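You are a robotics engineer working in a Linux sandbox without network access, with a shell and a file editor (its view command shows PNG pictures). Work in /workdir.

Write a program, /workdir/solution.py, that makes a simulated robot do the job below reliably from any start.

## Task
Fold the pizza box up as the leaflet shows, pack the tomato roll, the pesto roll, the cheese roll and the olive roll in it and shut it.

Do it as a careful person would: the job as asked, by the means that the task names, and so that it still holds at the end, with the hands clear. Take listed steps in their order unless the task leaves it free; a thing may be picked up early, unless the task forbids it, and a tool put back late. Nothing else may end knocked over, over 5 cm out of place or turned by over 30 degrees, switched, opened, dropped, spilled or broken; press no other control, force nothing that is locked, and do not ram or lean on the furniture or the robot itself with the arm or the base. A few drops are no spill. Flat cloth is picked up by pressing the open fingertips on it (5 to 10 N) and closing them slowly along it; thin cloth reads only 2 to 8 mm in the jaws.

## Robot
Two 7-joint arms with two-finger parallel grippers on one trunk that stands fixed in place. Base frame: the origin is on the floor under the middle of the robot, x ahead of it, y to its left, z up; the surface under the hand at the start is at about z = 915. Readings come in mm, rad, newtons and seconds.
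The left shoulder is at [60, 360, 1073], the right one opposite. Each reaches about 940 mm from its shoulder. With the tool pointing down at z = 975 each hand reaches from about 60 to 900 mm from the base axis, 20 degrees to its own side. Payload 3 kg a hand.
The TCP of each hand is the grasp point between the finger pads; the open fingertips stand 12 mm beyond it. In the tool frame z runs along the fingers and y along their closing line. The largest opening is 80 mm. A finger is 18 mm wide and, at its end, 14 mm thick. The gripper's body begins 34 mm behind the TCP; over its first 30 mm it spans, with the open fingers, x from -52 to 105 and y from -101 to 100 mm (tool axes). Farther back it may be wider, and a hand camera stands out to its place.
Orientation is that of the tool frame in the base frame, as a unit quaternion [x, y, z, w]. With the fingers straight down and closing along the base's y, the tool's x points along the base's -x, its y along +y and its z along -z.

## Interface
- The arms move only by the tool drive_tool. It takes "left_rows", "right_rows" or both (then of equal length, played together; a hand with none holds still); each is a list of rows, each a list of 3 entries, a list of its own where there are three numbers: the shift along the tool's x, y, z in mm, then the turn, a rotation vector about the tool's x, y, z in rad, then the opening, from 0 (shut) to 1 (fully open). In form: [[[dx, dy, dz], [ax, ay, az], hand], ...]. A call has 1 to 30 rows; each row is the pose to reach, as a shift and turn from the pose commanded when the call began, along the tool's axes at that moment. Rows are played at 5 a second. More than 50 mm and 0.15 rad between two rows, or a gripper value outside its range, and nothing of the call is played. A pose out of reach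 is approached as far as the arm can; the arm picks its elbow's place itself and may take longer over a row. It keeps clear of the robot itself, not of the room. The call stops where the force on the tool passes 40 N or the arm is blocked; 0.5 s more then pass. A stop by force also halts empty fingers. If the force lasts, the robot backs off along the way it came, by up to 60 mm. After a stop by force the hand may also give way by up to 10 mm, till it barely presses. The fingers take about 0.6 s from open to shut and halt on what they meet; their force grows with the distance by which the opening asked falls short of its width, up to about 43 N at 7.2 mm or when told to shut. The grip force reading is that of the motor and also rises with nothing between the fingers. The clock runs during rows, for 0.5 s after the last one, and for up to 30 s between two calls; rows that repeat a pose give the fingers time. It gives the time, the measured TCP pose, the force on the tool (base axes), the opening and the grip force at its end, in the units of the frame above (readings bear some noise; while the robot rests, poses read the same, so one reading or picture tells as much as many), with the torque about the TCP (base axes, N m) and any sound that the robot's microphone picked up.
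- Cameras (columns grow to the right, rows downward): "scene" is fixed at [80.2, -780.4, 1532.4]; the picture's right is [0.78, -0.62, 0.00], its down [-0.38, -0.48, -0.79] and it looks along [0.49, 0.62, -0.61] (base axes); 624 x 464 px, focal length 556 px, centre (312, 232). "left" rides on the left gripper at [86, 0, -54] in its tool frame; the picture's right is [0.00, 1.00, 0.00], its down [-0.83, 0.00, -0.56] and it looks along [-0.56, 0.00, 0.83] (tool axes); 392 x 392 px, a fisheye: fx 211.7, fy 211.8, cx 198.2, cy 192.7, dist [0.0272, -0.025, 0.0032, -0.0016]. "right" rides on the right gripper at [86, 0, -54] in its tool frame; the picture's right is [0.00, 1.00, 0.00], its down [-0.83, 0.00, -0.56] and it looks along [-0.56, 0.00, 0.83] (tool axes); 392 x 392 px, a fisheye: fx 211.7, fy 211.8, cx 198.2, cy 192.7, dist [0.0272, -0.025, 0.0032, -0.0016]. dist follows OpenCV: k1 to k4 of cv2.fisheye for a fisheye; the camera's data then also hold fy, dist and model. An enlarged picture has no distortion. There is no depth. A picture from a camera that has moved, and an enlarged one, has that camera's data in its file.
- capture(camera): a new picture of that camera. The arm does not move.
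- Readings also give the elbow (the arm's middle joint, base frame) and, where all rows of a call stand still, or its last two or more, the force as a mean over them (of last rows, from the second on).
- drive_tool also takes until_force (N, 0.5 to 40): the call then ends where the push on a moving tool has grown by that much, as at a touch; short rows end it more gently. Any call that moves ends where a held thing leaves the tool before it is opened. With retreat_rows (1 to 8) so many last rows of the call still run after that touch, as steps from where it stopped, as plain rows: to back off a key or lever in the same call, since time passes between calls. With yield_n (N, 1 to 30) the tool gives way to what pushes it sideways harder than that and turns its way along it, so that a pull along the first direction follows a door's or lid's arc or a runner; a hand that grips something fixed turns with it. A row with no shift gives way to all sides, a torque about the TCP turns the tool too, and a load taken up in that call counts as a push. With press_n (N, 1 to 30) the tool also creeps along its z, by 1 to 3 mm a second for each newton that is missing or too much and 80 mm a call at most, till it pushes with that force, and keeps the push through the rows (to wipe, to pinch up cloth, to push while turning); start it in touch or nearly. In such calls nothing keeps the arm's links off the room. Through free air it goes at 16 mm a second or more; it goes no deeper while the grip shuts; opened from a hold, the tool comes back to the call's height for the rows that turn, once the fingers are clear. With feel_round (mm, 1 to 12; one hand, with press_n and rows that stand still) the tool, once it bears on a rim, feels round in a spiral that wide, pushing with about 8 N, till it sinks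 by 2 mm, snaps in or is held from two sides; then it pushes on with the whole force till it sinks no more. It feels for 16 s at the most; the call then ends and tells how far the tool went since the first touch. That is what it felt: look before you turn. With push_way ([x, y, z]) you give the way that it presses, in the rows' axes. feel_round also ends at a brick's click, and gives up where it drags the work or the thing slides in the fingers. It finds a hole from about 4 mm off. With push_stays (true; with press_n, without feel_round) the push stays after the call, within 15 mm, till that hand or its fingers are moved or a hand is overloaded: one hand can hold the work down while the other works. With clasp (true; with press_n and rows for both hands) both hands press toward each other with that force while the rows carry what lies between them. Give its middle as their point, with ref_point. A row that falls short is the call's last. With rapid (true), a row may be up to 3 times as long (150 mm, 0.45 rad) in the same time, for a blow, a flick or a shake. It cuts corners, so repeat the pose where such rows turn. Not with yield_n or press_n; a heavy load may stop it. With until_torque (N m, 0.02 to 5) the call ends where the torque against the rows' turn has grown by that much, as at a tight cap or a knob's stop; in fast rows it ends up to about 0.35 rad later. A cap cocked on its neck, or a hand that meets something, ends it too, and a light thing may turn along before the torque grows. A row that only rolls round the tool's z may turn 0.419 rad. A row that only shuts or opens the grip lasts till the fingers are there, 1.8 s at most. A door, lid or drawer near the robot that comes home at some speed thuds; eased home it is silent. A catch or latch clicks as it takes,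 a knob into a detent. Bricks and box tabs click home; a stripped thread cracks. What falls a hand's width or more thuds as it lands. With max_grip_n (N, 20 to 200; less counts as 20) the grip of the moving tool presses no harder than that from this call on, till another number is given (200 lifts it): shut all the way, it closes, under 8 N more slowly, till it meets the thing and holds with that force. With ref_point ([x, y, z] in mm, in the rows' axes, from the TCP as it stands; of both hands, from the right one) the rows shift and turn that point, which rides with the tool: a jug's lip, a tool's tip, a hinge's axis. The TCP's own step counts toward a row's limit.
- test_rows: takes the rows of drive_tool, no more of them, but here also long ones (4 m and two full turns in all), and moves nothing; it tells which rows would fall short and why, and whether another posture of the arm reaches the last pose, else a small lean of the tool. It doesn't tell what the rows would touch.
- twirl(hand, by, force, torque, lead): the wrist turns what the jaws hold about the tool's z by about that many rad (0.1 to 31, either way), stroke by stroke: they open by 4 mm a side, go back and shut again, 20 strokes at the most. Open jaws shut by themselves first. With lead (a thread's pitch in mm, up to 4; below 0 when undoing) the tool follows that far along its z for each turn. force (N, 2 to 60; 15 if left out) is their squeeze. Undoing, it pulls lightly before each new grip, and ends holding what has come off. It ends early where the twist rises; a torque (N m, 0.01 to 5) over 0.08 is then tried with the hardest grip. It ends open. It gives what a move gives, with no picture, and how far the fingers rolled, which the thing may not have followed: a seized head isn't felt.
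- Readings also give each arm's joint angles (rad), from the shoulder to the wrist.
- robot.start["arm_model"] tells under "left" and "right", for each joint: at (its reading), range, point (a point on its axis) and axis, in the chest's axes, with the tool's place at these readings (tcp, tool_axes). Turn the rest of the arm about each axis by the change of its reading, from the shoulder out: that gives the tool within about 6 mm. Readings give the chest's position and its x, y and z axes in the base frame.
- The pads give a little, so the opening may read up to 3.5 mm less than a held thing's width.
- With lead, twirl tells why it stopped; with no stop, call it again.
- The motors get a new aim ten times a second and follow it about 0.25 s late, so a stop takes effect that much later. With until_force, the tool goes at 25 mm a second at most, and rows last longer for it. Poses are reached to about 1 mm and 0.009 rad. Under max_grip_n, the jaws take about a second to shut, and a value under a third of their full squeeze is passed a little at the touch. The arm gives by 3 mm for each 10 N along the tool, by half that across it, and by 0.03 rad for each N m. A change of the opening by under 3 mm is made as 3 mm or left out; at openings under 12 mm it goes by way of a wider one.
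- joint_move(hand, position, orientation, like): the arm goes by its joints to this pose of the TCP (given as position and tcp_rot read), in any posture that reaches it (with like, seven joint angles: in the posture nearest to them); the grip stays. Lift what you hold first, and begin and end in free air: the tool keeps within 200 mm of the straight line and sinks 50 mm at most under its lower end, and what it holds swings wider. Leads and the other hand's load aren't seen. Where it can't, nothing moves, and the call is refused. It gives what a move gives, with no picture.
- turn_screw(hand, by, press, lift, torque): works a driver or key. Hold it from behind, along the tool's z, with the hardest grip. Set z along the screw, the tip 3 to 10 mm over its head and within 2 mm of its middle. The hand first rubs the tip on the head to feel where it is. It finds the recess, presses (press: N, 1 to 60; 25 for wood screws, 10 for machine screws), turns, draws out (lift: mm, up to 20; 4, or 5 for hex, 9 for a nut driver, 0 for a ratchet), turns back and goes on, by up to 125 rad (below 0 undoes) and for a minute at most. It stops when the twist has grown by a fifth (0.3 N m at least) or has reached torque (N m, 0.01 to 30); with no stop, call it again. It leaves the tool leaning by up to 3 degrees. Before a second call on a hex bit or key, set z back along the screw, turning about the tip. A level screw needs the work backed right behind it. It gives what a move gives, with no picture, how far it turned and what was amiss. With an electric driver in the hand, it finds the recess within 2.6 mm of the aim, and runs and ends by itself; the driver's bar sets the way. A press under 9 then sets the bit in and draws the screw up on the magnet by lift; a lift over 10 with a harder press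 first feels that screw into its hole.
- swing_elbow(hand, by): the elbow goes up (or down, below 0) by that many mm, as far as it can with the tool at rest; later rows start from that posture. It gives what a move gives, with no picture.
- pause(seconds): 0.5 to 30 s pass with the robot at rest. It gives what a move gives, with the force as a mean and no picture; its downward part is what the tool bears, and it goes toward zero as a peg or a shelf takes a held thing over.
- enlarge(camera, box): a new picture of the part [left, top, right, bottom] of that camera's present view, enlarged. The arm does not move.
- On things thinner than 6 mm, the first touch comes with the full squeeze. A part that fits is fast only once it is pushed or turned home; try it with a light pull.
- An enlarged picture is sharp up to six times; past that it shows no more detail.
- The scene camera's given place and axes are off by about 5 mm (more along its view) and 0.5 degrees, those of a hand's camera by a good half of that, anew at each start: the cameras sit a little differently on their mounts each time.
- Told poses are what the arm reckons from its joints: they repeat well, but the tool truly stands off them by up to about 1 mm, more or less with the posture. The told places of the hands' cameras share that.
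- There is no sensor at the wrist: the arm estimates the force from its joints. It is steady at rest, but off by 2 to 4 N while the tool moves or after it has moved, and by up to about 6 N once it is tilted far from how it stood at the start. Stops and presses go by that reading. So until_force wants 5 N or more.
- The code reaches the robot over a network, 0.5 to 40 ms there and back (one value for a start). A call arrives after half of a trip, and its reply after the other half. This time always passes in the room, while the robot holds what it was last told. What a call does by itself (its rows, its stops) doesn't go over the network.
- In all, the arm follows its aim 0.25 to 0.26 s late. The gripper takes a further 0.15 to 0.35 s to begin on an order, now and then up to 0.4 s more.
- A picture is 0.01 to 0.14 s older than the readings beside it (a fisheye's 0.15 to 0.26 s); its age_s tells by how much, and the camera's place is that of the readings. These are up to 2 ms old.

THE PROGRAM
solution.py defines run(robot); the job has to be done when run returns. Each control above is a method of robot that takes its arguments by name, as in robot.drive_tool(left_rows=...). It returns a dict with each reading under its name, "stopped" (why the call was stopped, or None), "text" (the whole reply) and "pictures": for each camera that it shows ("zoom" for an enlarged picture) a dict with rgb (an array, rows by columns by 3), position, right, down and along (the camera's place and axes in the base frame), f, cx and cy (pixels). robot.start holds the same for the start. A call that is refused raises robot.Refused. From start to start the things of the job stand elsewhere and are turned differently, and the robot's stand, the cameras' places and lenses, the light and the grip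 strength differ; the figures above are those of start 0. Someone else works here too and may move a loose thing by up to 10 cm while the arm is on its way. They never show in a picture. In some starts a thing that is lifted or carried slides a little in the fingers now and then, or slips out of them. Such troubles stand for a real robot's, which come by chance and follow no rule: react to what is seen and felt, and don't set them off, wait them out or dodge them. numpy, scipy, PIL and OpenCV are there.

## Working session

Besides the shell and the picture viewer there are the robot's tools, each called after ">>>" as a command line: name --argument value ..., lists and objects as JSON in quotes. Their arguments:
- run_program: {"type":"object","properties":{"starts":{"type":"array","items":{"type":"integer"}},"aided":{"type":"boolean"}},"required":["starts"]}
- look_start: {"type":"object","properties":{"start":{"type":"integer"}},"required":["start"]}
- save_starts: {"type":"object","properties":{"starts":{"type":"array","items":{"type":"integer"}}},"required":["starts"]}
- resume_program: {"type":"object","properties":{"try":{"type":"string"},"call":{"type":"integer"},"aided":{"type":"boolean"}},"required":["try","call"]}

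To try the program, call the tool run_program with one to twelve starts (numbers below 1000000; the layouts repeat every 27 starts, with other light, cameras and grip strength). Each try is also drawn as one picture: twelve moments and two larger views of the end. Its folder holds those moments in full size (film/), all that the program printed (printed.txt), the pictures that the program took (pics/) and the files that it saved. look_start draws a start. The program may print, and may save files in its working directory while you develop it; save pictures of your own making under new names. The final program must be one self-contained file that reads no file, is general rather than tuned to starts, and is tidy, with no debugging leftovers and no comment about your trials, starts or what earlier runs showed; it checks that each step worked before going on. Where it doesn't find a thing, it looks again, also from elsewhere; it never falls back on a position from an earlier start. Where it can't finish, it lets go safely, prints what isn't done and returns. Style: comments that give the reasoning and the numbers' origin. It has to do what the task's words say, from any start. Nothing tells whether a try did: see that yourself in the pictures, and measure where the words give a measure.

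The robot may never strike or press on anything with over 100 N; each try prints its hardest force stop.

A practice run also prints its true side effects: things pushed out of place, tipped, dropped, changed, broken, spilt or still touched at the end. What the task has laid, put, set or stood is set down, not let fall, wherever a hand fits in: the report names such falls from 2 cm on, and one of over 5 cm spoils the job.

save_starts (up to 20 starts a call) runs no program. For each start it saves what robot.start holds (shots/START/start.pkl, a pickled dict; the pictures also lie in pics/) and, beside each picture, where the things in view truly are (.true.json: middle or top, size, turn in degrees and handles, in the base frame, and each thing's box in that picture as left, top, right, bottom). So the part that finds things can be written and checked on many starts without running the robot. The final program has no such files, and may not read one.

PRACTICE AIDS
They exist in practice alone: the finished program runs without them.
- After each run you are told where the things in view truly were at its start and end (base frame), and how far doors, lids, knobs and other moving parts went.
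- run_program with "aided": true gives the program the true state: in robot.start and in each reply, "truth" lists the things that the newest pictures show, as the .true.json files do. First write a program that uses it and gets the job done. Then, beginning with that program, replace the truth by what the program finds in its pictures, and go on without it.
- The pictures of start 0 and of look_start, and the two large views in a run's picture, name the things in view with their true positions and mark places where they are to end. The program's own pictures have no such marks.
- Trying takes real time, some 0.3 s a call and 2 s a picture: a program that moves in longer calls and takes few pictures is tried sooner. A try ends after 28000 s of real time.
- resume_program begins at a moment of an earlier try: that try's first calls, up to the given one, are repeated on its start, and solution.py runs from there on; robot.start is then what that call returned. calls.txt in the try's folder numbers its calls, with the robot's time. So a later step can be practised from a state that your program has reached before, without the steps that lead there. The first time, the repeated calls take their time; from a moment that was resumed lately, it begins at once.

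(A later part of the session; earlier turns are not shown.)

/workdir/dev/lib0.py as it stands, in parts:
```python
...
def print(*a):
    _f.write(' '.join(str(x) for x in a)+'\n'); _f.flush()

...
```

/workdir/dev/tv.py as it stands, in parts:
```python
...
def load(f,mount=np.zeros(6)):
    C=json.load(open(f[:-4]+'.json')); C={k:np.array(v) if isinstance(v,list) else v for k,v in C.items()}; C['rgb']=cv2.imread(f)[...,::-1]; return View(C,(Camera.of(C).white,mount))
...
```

```bash
cd /workdir && python3 - <<'E'
import json,numpy as np,glob
XE={0:435,1:585,2:585,3:385,4:435,5:535,6:285,7:535,8:585,9:535,10:485,11:385,12:535,13:585,14:535,15:535,16:535,17:485,18:485,19:485,20:585,21:535,22:535,23:485,24:585,25:485,26:585}
rows=[]
for n in range(27):
    T={}
    for c in('scene','left','right'):
        for t in json.load(open(f'shots/{n}/pics/000_{c}.true.json'))['things']: T[t['name']]=t
    yt=T['toaster browning dial']['centre'][1]+30 if 'toaster browning dial' in T else T['toaster']['centre'][1] if 'toaster' in T else np.nan
    b=T['pizza box']; t=T.get('small baking tin',{'centre':[np.nan]*3,'yaw':np.nan})
    rows.append((XE[n],yt,n,b['centre'][0]-XE[n],b['centre'][1]-yt,b['yaw']%360,t['centre'][0]-XE[n],t['centre'][1]-yt,t['yaw'],b['centre'][0],b['centre'][1],t['centre'][0],t['centre'][1]))
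print('   xe    yt     n   bdx   bdy  byaw   tdx   tdy  tyaw    bx    by    tx    ty')
for r in sorted(rows): print(' '.join(f'{x:5.0f}' for x in r))
E
```

```text
   xe    yt     n   bdx   bdy  byaw   tdx   tdy  tyaw    bx    by    tx    ty
  285    90     6   249  -313   176   nan   nan   nan   534  -223   nan   nan
  385    90     3   236  -308   190   124    45    70   621  -218   509   135
  385   nan    11   219   nan   194   174   nan  -109   604  -180   559   253
  435   nan     0   193   nan   174   nan   nan   nan   628  -220   nan   nan
  435   190     4   190  -301   182   150    32   -91   625  -111   585   222
  485   nan    10   145   nan   163   167   nan  -173   630  -208   652   165
  485   nan    17   238   nan   175   118   nan    85   723  -224   603   221
  485   240    18   228  -351   194   135     1   -86   713  -111   620   241
  485   nan    19   197   nan   182   145   nan    -2   682   -88   630   268
  485    90    25   122  -346   190   119   -27   -93   607  -256   604    63
  485   190    23   163  -356   190   156   -24    79   648  -166   641   166
  535   nan     5   166   nan   176   146   nan    90   701  -186   681   188
  535   nan     7   180   nan   150   175   nan    92   715   -87   710   223
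  535    40     9   166  -297   153   133    27    12   701  -257   668    67
  535   nan    12   139   nan   157   nan   nan   nan   674  -289   nan   nan
  535   nan    14   137   nan   152   nan   nan   nan   672  -149   nan   nan
  535   nan    15   131   nan   186   144   nan    -2   666    -5   679   336
  535   nan    16   232   nan   155   124   nan  -164   767  -223   659   189
  535   140    21   168  -335   174   124   -13   -94   703  -195   659   127
  535   190    22   137  -379   194   143   -12   -88   672  -189   678   178
  585    40     8   143  -378   195   121   -24   -95   728  -338   706    16
  585   140     1   140  -381   193   143    28   -95   725  -241   728   168
  585   nan     2   135   nan   178   141   nan   -89   720  -190   726   170
  585   nan    13   135   nan   165   121   nan   -88   720  -223   706   152
  585    90    20   167  -368   180   130    37   -89   752  -278   715   127
  585   190    24   123  -386   185   174   -18    98   708  -196   759   172
  585   nan    26   137   nan   200   129   nan    73   722  -220   714   122
```

```bash
cd /workdir && ls && wc -l src/*.py
```

```text
bak
dev
geo.py
pics
runs
shots
solution.py
src
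start0
  152 src/a_model.py
  248 src/b_vision.py
   69 src/c_things.py
  156 src/d_arms.py
  220 src/e_poses.py
  904 src/f_job.py
 1749 total
```

```bash
cd /workdir && cat src/f_job.py
```

```text
# ------------------------------------------------------------------------------- the job

NEAR_SIDE, FAR_SIDE = ("side", NEAR), ("side", FAR)
OTHER = {"left": "right", "right": "left"}
TRIES = 4    # of each step
# Wall cabinets hang from 530 mm up, with handles 245 mm behind the counter's edge.  The wrist ends
# 300 mm above the fingertips, so these stay under HEADROOM unless they are within FORECOURT.
HEADROOM, FORECOURT = 215, 165
# Viewpoints: the hand, its camera's u and v, its height and its heading.  Each shows the panel
# in work against the counter and keeps clear of the hand that holds the box.
OVER_BLANK = ("right", 70, 120, 270, 0)
OVER_FAR_SIDE = ("right", 0, 110, 225, 30)
OVER_NEAR_SIDE = ("right", 80, 170, 225, 0)
ASIDE = ("right", 30, 260, 230, 0)
OVER_FRONT = ("left", 50, -170, 230, -30)
OVER_BACK = ("right", 60, 200, 250, 30)
OVER_LID = ("right", 70, 240, 260, 20)
OVER_FLAP = ("right", 70, 295, 260, 25)
OVER_RAISED_LID = ("right", 120, 180, 340, 0)
OVER_INSIDE = ("right", 60, 20, 260, 0)


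class Job:
    def __init__(self, robot):
        self.robot, self.arms = robot, Arms(robot)
        self.troubles = (Trouble, robot.Refused)
        self.cameras = {hand: Camera.of(robot.start["pictures"][hand]) for hand in SHOULDERS}
        # The box's frame.  Till it is seen, this only centres the search.
        self.box = Frame(*self.arms.aim["right"].tip[:2], 180).moved(-80, 0)
        self.angles = {}       # its creases, as far as they are known
        self.unsure = {}       # those that the next look has to measure
        self.counter = None    # a frame on the counter's edge
        self.room = {}         # v in that frame where the free counter ends, at FRONT and BACK
        self.holder = None     # the hand that holds the box
        self.level = None      # while it tips the box, its pose from before
        self.packed = []       # the spots of the rolls that lie well in the box
        self.astray = []       # and of those that lie elsewhere in it

    def move(self, **orders):
        return self.arms.move(self.box, **orders)

    def at(self, hand):
        return self.arms.pose(hand, self.box)

    # -- looking

    def depth(self, u, v):
        """How far a spot lies behind the counter's edge."""
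        return -self.counter.from_room(self.box.to_room([u, v, 0]))[0]

    def within_room(self, hand, pose):
        """That pose, or the nearest one that the arm reaches and the cabinets allow."""
        if pose.tip[2] > HEADROOM and self.counter:
            pose = pose.shifted(max(0, self.depth(*pose.tip[:2]) - FORECOURT))
        elif pose.tip[2] > HEADROOM:
            pose = pose.shifted(z=HEADROOM - pose.tip[2])
        inward = 10 * unit(self.box.from_room(SHOULDERS[hand]) - pose.tip)[:2]
        while stretch(hand, self.box, pose) > STRETCH[1] - 5:
            pose = pose.shifted(*inward)
        while stretch(hand, self.box, pose) < STRETCH[0] + 5:
            pose = pose.shifted(*-inward)
        return pose

    def overlook(self, hand, u, v, height=270, heading=0):
        """A pose with the camera over (u, v), from where it sees 18 degrees back and 48 ahead."""
        tip = np.array([u, v, height]) - down(heading) @ CAMERA
        return self.within_room(hand, Pose(tip, down(heading), OPEN))

    def rest(self, hand):
        """Out of the other hand's way.  From any heading that the hand has had, the short way
        round to this one stays within the wrist's range."""
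        v, heading = (400, 30) if hand == "right" else (-500, -30)
        out = [70, v] - self.box.from_room(SHOULDERS[hand])[:2]
        spot = [70, v] - unit(out) * max(0, np.linalg.norm(out) - UPRIGHT)
        pose = self.within_room(hand, Pose(np.r_[spot, 264], down(heading), OPEN))
        self.move(**{hand: [pose]}, may_stop=SHORT)
        if self.arms.is_wound(hand):
            with suppress(self.robot.Refused):
                self.arms.unwind(hand)

    def look(self, hand, pose):
        """A picture from there, once the arm has settled: pictures are a quarter second old."""
        self.move(**{hand: [pose]}, hold=2, may_stop=SHORT)
        self.arms.settle(hand)
        return View(self.robot.capture(camera=hand)["pictures"][hand], self.cameras[hand])

    def expect(self, name, angle, otherwise=None):
        """A crease is about to be worked; the next look tells what has come of it."""
        self.unsure[name] = otherwise or self.angles.get(name, 0)
        self.angles[name] = angle

    def fit(self, view, anywhere=False):
        """Take the box's place and its unsure creases from a view, if it shows them well."""
        ears = [name for name in self.unsure if name[0] == "ear"]
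        others = {name: angle for name, angle in self.unsure.items() if name not in ears}
        fit = match_box(view, self.box, self.angles, others)
        if anywhere or fit.share < 0.75:    # it may have been moved
            reach, yaws = (320, span(-176, 180, 4)) if anywhere else (120, span(-32, 32, 4))
            guess = search_box(view, self.box, self.angles, reach, yaws)
            fit = max(fit, match_box(view, guess, self.angles, others), key=lambda f: f.share)
        # A holding hand and the box's own shade hide up to half of the contour.
        if fit.share < 0.45 or fit.doubt > (2.5 if view.mount.any() else 8):
            return False
        self.box, self.angles, self.unsure = fit.frame, fit.angles, {}
        for name in ears + [name for name in others if name[0] == "wing" and fit.angles[name] > 50]:
            self.angles[name] = gauge_flutes(view, self.box, self.angles, name)
        return True

    def locate(self, hand, u, v, height, heading):
        """Find the box from that viewpoint, or else from higher up or farther out."""
        for du, dz, anywhere in (0, 0, False), (-30, 40, False), (60, 60, True):
            view = self.look(hand, self.overlook(hand, u + du, v, height + dz, heading))
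            if self.fit(view, anywhere):
                return view
        raise Trouble("the box doesn't show in the shape and place that it should have")

    def stands(self, name, least, viewpoint):
        """Whether a look shows that crease at this angle or more."""
        self.locate(*viewpoint)
        return self.angles.get(name, 0) >= least

    def calibrate(self, hand, viewpoints):
        """The camera sits some 3 mm off its told place, which is more than the folds allow.
        Views of the flat blank with the hand turned between them tell the two apart."""
        views = [self.locate(hand, *viewpoint) for viewpoint in viewpoints]
        fit = fit_box(views, self.box, {}, calibrate=True)
        if fit.share < 0.8 or fit.doubt > 1.5 or np.any(np.abs(fit.mount) > 5 * MOUNT_ERROR):
            raise Trouble(f"the {hand} camera's views of the blank don't agree")
        self.cameras[hand].mount[:], self.box = fit.mount, fit.frame
        return views

    def survey(self):
        """Find the blank and the counter's edge."""
        def views():
            for hand in "right", "left":
                yield View(self.robot.start["pictures"][hand], self.cameras[hand])
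            for u, v in (120, 0), (120, 200), (0, 100), (120, -150):
                yield self.look("right", self.overlook("right", u, v, 280))

        self.move(right=[self.within_room("right", self.at("right"))])
        if not any(self.fit(view, anywhere=True) for view in views()):
            raise Trouble("no flat pizza box is to be seen")
        if abs(wrap(self.box.yaw - 180)) > 60:
            raise Trouble("the blank doesn't lie with its lid to the right")
        self.calibrate("right", [(70, 30, 280, -10), (0, 170, 280, 80), (90, 130, 280, 0)])
        for u in 130, 220, 310, 60:
            self.counter = find_counter(self.look("right", self.overlook("right", u, 60)), self.box)
            if self.counter:
                return
        raise Trouble("the counter's edge isn't to be seen")

    def measure_room(self):
        """How far the counter is free beyond the blank's two ends."""
        views = {BACK: self.look("right", self.overlook("right", 30, 350)),
                 FRONT: self.calibrate("left", [(70, -90, 250, 15), (20, -170, 250, -70)])[0]}
        for way, end in (BACK, 365), (FRONT, -207):
            start = self.counter.from_room(self.box.to_room([0, end, 0]))[1]
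            self.room[way] = free_run(views[way], self.counter, start, way)

    # -- bringing the blank to the counter's edge

    def drag_blank(self, u, v):
        """Press on the base and draw it along by (u, v) in the counter's axes.  The fingers
        creep by a third, so a stroke is 100 mm at most, and up to 25 mm are added to it."""
        way = self.box.axes.T @ self.counter.axes @ [u, v, 0] * min(1, 100 / np.hypot(u, v))
        goal = self.box.moved(*way[:2])
        way *= 1 + min(0.4, 25 / np.linalg.norm(way))
        press = Pose(np.array([0, 20, 4]) - 0.2 * way, down(), OPEN)
        self.move(right=[press.shifted(z=50), press.shifted(z=7)], step=30)
        self.move(right=[press], step=3)
        self.move(right=[press], hold=4, press_n=10, push_stays=True)
        self.move(right=[press.shifted(*way)], step=10, press_n=10)
        self.move(right=[press.shifted(*way).shifted(z=50)])
        self.box = goal

    def square_blank(self, skew):
        """A pressed blank won't turn, so two fingertips push back the end that is nearer the
        robot.  It then turns about a point on the other side of its centre of weight, at
        158 mm (its radius of gyration) squared over the push's arm."""
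        edge, v, gap = (WING + FLAP, 240, 56) if skew < 0 else (134, -78, 66)
        pivot = np.array([0, BALANCE - 158 ** 2 / (v - BALANCE), 0])
        push = Pose([edge + HALF, v, MID], down(), gap)
        self.move(right=[push.shifted(10, z=60), push.shifted(10, z=10)], step=30)
        self.move(right=[push.shifted(10)], step=3)
        self.move(right=[push.turned(Z, -a, pivot) for a in span(0, skew, 2)], step=5,
                  until_force=12, may_stop=TOUCHED)    # a fingertip may catch on the counter
        end = self.at("right")
        self.move(right=[end.shifted(5, z=3), end.shifted(5, z=60)], step=30)
        self.box = self.box.moved(0, pivot[1], -skew).moved(0, -pivot[1])

    def overhang(self):
        """How far the near crease stands out over the drop, where the left hand is to grip."""
        return -self.depth(SIDE, -65)

    def bring_to_edge(self):
        """A flat card can't be pinched off the counter, so its near side has to overhang: with
        the crease 10 mm out.  A skew blank stays farther in till it is turned."""
        along = self.counter.from_room(self.box.to_room([0, BALANCE, 0]))[1]
        for _ in range(12):
            view = self.locate(*OVER_BLANK)
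            if self.counter.from_room(view.place()[0])[0] < 5:    # else the counter's front shows
                self.counter = find_counter(view, self.box) or self.counter
            skew = wrap(self.box.yaw - self.counter.yaw)
            square = abs(skew) < 3.5
            u, v, _ = self.counter.from_room(self.box.to_room([0, BALANCE, 0]))
            u, v = 10 - (self.overhang() if square else u + SIDE + 1.2 * abs(skew)), along - v
            if np.hypot(u, v / 2) > (6 if square else 45):
                self.drag_blank(u, v)
            elif not square:
                self.square_blank(skew)
            else:
                return
        raise Trouble("the blank hasn't come to the counter's edge")

    # -- holding the box and moving it about

    def grasp(self, hand, pose, layers):
        """Shut the fingers and check that so many layers of card are between them.  Jaws that
        stick on the way are opened a little and shut once more."""
        for _ in range(3):
            self.move(**{hand: [pose.opened(0)]}, hold=3, may_stop=GAVE_WAY)
            width = self.arms.width(hand)
            if -2 < width - 2 * MID * layers < 1:
                return
            self.move(**{hand: [pose.opened(max(12, width + 10))]}, hold=1)
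        raise Trouble(f"the {hand} hand has shut to {width} mm on {layers} layers of card")

    def let_go(self):
        """A side that is held upright springs out by 20 degrees and would take the box along
        unless the hand opens wide."""
        hand, self.holder, self.level = self.holder, None, None
        if hand:
            springs = self.angles.get(NEAR_SIDE, 0) > 40 and self.angles.get("front", 0) < 75
            grip = self.at(hand).opened(56 if springs else 34)
            self.move(**{hand: [grip]}, hold=3)
            self.move(**{hand: [grip.shifted(*-60 * grip.axes[:, 2])]})
            if springs:
                self.expect(NEAR_SIDE, 56)

    def level_grip(self, v, depth, angle, back=0):
        """The left hand on a panel that overhangs, or `back` mm short of it.  The farther right
        that lies, the more the hand has to slant to keep off the other arm."""
        grip = side_grip("left", angle, v, np.clip((45 + v - self.box.y) / 14, 6, 24), 28, depth)
        return grip.shifted(*-back * grip.axes[:, 2])

    def halfway(self, grip):
        """Clear of the box, halfway between pointing down and lying level for that grip."""
        return self.within_room("left", Pose([180, -170, 200], turn(Y, -45) @ grip.axes, grip.gap))

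    def come_level(self, grip):
        for pose in self.halfway(grip), grip:
            self.move(left=[pose])
            self.arms.raise_elbow("left")

    def take_overhang(self, press):
        """The left hand takes the overhanging near side by its faces.  The right one presses
        the blank down at `press`, so that the closing fingers can't shove it, and stays there."""
        grip = partial(self.level_grip, -65, 24, self.angles.get(NEAR_SIDE, 0))
        self.rest("left")
        self.bring_to_edge()
        self.come_level(grip(56))
        self.locate(*OVER_BLANK)
        if abs(self.overhang() - 10) > 9:
            raise Trouble("the blank has been moved")
        self.move(right=[Pose([-40, 110, 150], down(90), 0), press.shifted(z=50),
                         press.shifted(z=9)])
        self.move(right=[press], step=4)
        self.move(right=[press], hold=3, press_n=20, push_stays=True)
        self.move(left=[grip(56), grip()], step=15)
        self.grasp("left", grip(), 1)
        self.holder = "left"

    def stop_pressing(self):
        self.move(right=[self.at("right").shifted(z=55), Pose([-40, 110, 170], down(90), OPEN)])

    def hold_overhang(self):
        if not self.holder:
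            self.take_overhang(Pose([-40, 200, 6], down(180), 0))
            self.stop_pressing()

    def hold_near_side(self, hand, v, slant, deeper=0):
        """The shutting fingers stand the folded side up at 80 degrees; then they may go deeper."""
        if self.holder == hand and abs(self.at(hand).tip[1] - v) < 20:
            return
        changing = self.holder == hand
        self.let_go()
        if not changing:
< truncated lines 288-621 >
...d, 200):
                if not is_packed(roll.spot) and all(
                        np.linalg.norm(roll.spot - other.spot) > ROLL for other in rolls):
                    rolls.append(roll)
            if len(rolls) >= len(wanted):
                break
        if not rolls:
            raise Trouble("no loose roll is to be seen")
        _, order = linear_sum_assignment([[np.linalg.norm(roll.hue - hue) for roll in rolls]
                                          for hue in wanted])
        return [rolls[i].spot for i in order]

    def roll_grip(self, spot, others):
        """The fingers close along the counter where they have room to.  Far in on the counter,
        the hand leans forward, clear of whatever stands at the back."""
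        heading = max(span(-97.5, 60, 7.5),
                      key=lambda h: min(6, finger_room(spot, h, others)) - abs(h) / 45)
        return heading, np.clip((self.depth(*spot) - 160) / 4, 0, 14)

    def pack_roll(self):
        """Pack the next roll, on the place that leaves the rest within reach too."""
        def effort(hand, spot, place):    # the right arm has to cross the open lid, so it is second
            poses = [over_roll(spot, *self.roll_grip(spot, [])), over_place(place)]
            return 4 * (hand == "right") + strain(hand, self.box, poses)

        spots = self.astray or self.loose_rolls()
        free = [p for p in PLACES if not any(np.all(p * spot > 0) for spot in self.packed)]
        _, places = linear_sum_assignment([[min(effort(hand, spot, place) for hand in SHOULDERS)
                                            for place in free] for spot in spots])
        spot, place = spots[0], free[places[0]]
        hand = min(SHOULDERS, key=lambda h: effort(h, spot, place))
        self.rest(OTHER[hand])
        source = self.pick_roll(hand, spot, spots[1:] + self.packed)
        try:
            self.carry_roll(hand, source, over_place(place))
        except Trouble:
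            if self.arms.holds(hand):
                self.carry_roll(hand, self.at(hand), source)
            raise

    def pick_roll(self, hand, spot, others):
        """Two more looks on the way down, as someone may move it or its neighbours meanwhile."""
        heading, lean = self.roll_grip(spot, others)
        self.move(**{hand: [self.within_room(hand, over_roll(spot, heading, lean).shifted(z=170))]})
        for height in 90, 30:
            view = self.look(hand, over_roll(spot, heading, lean).shifted(z=height))
            spots = sorted((roll.spot for roll in find_rolls(view, self.box, spot, 90)),
                           key=lambda found: np.linalg.norm(found - spot))
            if not spots or np.linalg.norm(spots[0] - spot) > 15:
                raise Trouble("the roll is no longer where it was")
            spot = spots[0]
            if finger_room(spot, heading, spots[1:]) < 1.5:
                raise Trouble("the fingers have no room beside the roll")
        grip = over_roll(spot, heading, lean)
        self.move(**{hand: [grip.shifted(z=25)]})
        self.move(**{hand: [grip]}, step=5, until_force=8)
        # 2 mm under its width a roll gives 1 N, which holds it.  Jaws that meet resistance short
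        # of their order squeeze far harder, which would dent it.  Asked to close by 2.2 mm they
        # close by 3, so from just outside the roll they are past the order when they meet it.
        self.move(**{hand: [grip.opened(2 * ROLL + 1)]})
        for _ in range(2):
            grip = grip.opened(self.arms.width(hand) - 2.2)
            self.move(**{hand: [grip]}, hold=2, may_stop=GAVE_WAY)
            if self.arms.holds(hand):
                return grip
        raise Trouble("the fingers don't close on the roll")

    def carry_roll(self, hand, source, target):
        """No higher than the other rolls and the walls call for, in case it slips."""
        def carried(part):
            spot = (source.tip + part * (target.tip - source.tip))[:2]
            height = np.interp(np.abs(spot).max(), [135, 165], [68, 42])
            return Pose(np.r_[spot, height], source.axes, held.gap)

        held = target.opened(source.gap)
        way = [carried(part) for part in span(0, 1, 0.1)]
        self.move(**{hand: way[:1]}, step=15)
        if not self.arms.holds(hand):
            raise Trouble("the fingers have come up empty")
        self.move(**{hand: [*way, way[-1]._replace(axes=target.axes), held.shifted(z=22)]}, step=30)
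        self.move(**{hand: [held]}, step=5, until_force=8, may_stop=TOUCHED)
        if self.at(hand).tip[2] > held.tip[2] + 12:
            raise Trouble("something lies where the roll is to go")
        free = self.at(hand).opened(2 * ROLL + 7)
        self.move(**{hand: [free]}, hold=3)
        self.move(**{hand: [free.shifted(z=90)]})

    # -- shutting

    def bend_lid(self):
        """Raise the lid, and bend its own crease by 52 degrees with the fingertips low on it, where
        they can't tip the box.  It then stands upright and leaves a hand room behind it."""
        def low(wall_angle, slope):
            return edges_on(on_lid(wall_angle, slope, 70), -40)

        self.move(right=[behind_lid(a) for a in span(21, 79.5, 6.5)], step=25)
        self.move(right=[edges_on((131, 176), -40), low(80, 100), low(90, 90)], step=15)
        self.move(right=[low(90, slope) for slope in span(83, 38, 7.5)], step=10, hold=12)
        self.move(right=[low(90, slope) for slope in span(45, 90, 15)]
                  + [low(70, 110), low(70, 110).shifted(v=110)], step=20)

    def lower_lid(self):
        """One finger brings the lid down to 17 degrees; the other ends behind the back wall."""
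        def pushing(wall_angle, slope, distance):
            return in_file(on_lid(wall_angle, slope, distance), behind=FINGER)

        def sinking(slope):
            rise = np.tan(np.radians(slope))
            return in_file(np.array([30.5, 51 + 61 * rise + max(0, 13 * rise - 7.5)]))

        way = [pushing(a, 155 - a, 64) for a in span(45, 90, 7.5)]
        self.move(right=[way[0].shifted(v=70), way[0]])
        self.move(right=way, step=15)
        self.move(right=[pushing(90, slope, 70) for slope in span(59, 41, 6)] + [sinking(35)],
                  step=8)
        self.move(right=[sinking(slope) for slope in (29, 23, 19)] + [lid_pinch(17)], step=5)

    def tuck_flap(self):
        """The left fingertips push the flap behind the front wall and follow it down till it has
        entered.  They aim 4 mm deeper than that takes, as both arms give.  A flap that lands on the
        wall instead holds the right hand up by 3 mm."""
        def on_flap(slope, angle, deeper):
            return edges_on(on_lid(90, slope, LID) - MID * frontward(slope + 90) + [deeper, 0]
                            + 15 * frontward(angle - 90) + MID * frontward(angle), 45)

        slopes = span(16, 10.6, 0.9)
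        self.move(left=[edges_on((-118, 48), 60), edges_on((-118, 95), 50)], step=25)
        for deeper in 4, 7, 10:
            self.move(left=[edges_on((-98, 100), 45)], right=[lid_pinch(17)], step=15, hold=1)
            self.move(left=[on_flap(17, a, deeper) for a in span(58, -5, 7)], step=3, hold=1)
            free = self.arms.lag("right")[2]
            self.move(left=[on_flap(slope, -5, deeper) for slope in slopes],
                      right=[lid_pinch(slope) for slope in slopes], hold=1)
            entered = self.arms.lag("right")[2] - free < 2
            self.move(left=[on_flap(10.6, -5, -20).shifted(z=2)], step=5)
            if entered:
                return
        raise Trouble("the flap doesn't get behind the front wall")

    def press_lid(self):
        """Down to the walls' height; then the right hand leaves upward, as it would have to if
        the lid came up behind it."""
        self.move(left=[edges_on(point, 55) for point in ((-105, 115), (-62, 115), (-62, 104))],
                  step=20)
        self.move(left=[edges_on((-62, 63), 55)], step=5, until_force=14, may_stop=TOUCHED, hold=10)
        off = lid_pinch(11).shifted(v=15, z=5)
        self.move(left=[edges_on((-62, 90), 55), edges_on((-150, 200), 55)],
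                  right=[off, off.shifted(z=150), self.within_room("right", off.shifted(z=215))])

    def shut(self):
        for name in {"back", "lid"} & self.angles.keys():
            self.expect(name, self.angles[name], otherwise=40)
        self.locate(*OVER_RAISED_LID)
        straight, start = self.angles.get("lid", 0) < 15, behind_lid(21).shifted(v=20)
        self.move(right=[start.shifted(z=150), start] if straight else [start.shifted(z=150)])
        self.move(left=[Pose([0, -130, 150], turn(X, 30) @ down(45), OPEN),
                        edges_on((-115, 100), 60), edges_on((-110, 46), 60)])
        self.move(left=[front_stop()], step=8)
        self.expect("lid", 92, otherwise=40)
        self.expect("back", 88, otherwise=40)
        if straight:
            self.bend_lid()
        self.lower_lid()
        self.tuck_flap()
        self.press_lid()

    def is_shut(self):
        """A lid whose flap hasn't entered springs open, or stands 13 degrees ajar on the flap."""
        self.locate("right", 130, 40, 320, 0)
        return self.angles["back"] + self.angles.get("lid", 0) >= 171

    def push_box_in(self):
        """For the left hand to reach into it, the box may have had to overhang the edge."""
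        if self.depth(SIDE, 0) < 3:
            way = self.depth(SIDE + 15, 0)
            push = Pose([SIDE + MID + HALF, 0, 20], down(), OPEN)
            self.move(right=[push.shifted(12, z=100), push.shifted(12)])
            self.move(right=[push.shifted(way)], step=8)
            self.move(right=[push.shifted(way + 12), push.shifted(way + 12, z=120)])
            self.box = self.box.moved(way, 0)

    # -- the order of work, and what to do when a step fails

    def steps(self):
        """Title, action and check of each step.  Each least angle lies between what the crease
        had before and what it should keep, with room for a picture's error of some degrees."""
        def crease(name, least, viewpoint):
            return partial(self.stands, name, least, viewpoint)

        def ear(s, t, viewpoint):
            return crease(("ear", s, t), 45, viewpoint)

        def back_ear(s):
            return partial(self.pinch_back_ear, s), crease(("ear", s, BACK), 76, OVER_BACK)

        def on_the_lid(name, least, viewpoint):
            return partial(self.fold_on_lid, name), crease(name, least, viewpoint)

        return [
            ("find the blank", self.survey, None),
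            ("draw the blank to the counter's edge", self.bring_to_edge, None),
            ("measure the free counter", self.measure_room, None),
            ("start the far side", self.start_far_side, crease(FAR_SIDE, 3, OVER_FAR_SIDE)),
            ("fold up the far side", self.fold_far_side, crease(FAR_SIDE, 65, OVER_FAR_SIDE)),
            ("fold up the near side", self.fold_near_side, crease(NEAR_SIDE, 45, OVER_NEAR_SIDE)),
            ("fold in the far back ear", self.fold_far_back_ear, ear(FAR, BACK, OVER_FAR_SIDE)),
            ("fold in the far front ear", self.fold_far_front_ear, ear(FAR, FRONT, OVER_FAR_SIDE)),
            ("fold in the near back ear", self.fold_near_back_ear, ear(NEAR, BACK, OVER_NEAR_SIDE)),
            ("fold in the near front ear", self.fold_near_front_ear, ear(NEAR, FRONT, OVER_FRONT)),
            ("start the front wall", self.start_front_wall, crease("front", 14, OVER_FRONT)),
            ("roll the front wall over", self.roll_over, crease("front", 75, OVER_FRONT)),
            ("square the near back ear", *back_ear(NEAR)),
            ("square the far back ear", *back_ear(FAR)),
            ("raise the back wall", self.raise_back_wall, crease("back", 20, OVER_RAISED_LID)),
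            ("fold in the far wing", *on_the_lid(("wing", FAR), 80, OVER_LID)),
            ("fold in the near wing", *on_the_lid(("wing", NEAR), 80, OVER_LID)),
            ("fold in the flap", *on_the_lid("flap", 40, OVER_FLAP)),
            ("raise the lid", self.raise_lid, crease("back", 24, OVER_RAISED_LID)),
            ("set the box down", self.set_box_down, None),
            *[(f"pack the {filling} roll", self.pack_roll, lambda n=n: self.count_packed() > n)
              for n, filling in enumerate(FILLINGS)],
            ("shut the lid", self.shut, self.is_shut),
            ("push the box onto the counter", self.push_box_in,
             lambda: self.is_shut() and self.depth(SIDE, 0) > 0),
        ]

    def withdraw(self, hand):
        """Open, draw back along the fingers, rise and go aside, as far as each of these can go."""
        pose = self.at(hand).opened(min(OPEN, self.arms.width(hand) + 16))
        back = pose.shifted(*-50 * pose.axes[:, 2] * (pose.tip[2] < HEADROOM - 50))
        for way in [pose] * 4, [back], [back.shifted(z=max(0, HEADROOM - back.tip[2]))]:
            with suppress(*self.troubles):
                self.move(**{hand: way}, step=25)
        if self.counter:
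            with suppress(*self.troubles):
                self.rest(hand)

    def back_off(self):
        """Clear the working hand, set the box level and let go of it."""
        last = self.holder or "left"
        self.withdraw(OTHER[last])
        with suppress(*self.troubles):
            if self.holder and self.level:
                self.move(**{last: [self.level]}, step=20)
        with suppress(*self.troubles):
            self.let_go()
        self.withdraw(last)
        if NEAR_SIDE in self.angles and self.angles.get("front", 0) < 75:    # it springs back
            self.expect(NEAR_SIDE, min(58, self.angles[NEAR_SIDE]))

    def attempt(self, title, action, check):
        """Do a step till its check passes.  A step without one raises Trouble if it fails.  After
        trouble, the check also finds the box anew, and the step takes the hold that it needs."""
        for _ in range(TRIES):
            try:
                for hand in SHOULDERS:
                    if hand != self.holder and self.arms.is_wound(hand):
                        self.rest(hand)
                action()
                self.level = None
                if not check or check():
                    return
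                print(f"{title}: the look shows it undone")
            except self.troubles as trouble:
                print(f"{title}: {trouble}")
                self.back_off()
                if check and check():
                    return
                if not check and self.counter:
                    self.locate(*OVER_INSIDE)
        raise Trouble(f"it has failed {TRIES} times")


def run(robot):
    job = Job(robot)
    steps = job.steps()
    for done, step in enumerate(steps):
        try:
            job.attempt(*step)
        except job.troubles as trouble:
            job.back_off()
            print(f"Gave up, as {trouble}.  Not done:", "; ".join(s[0] for s in steps[done:]))
            return
    print("The box is folded, packed and shut.")
```

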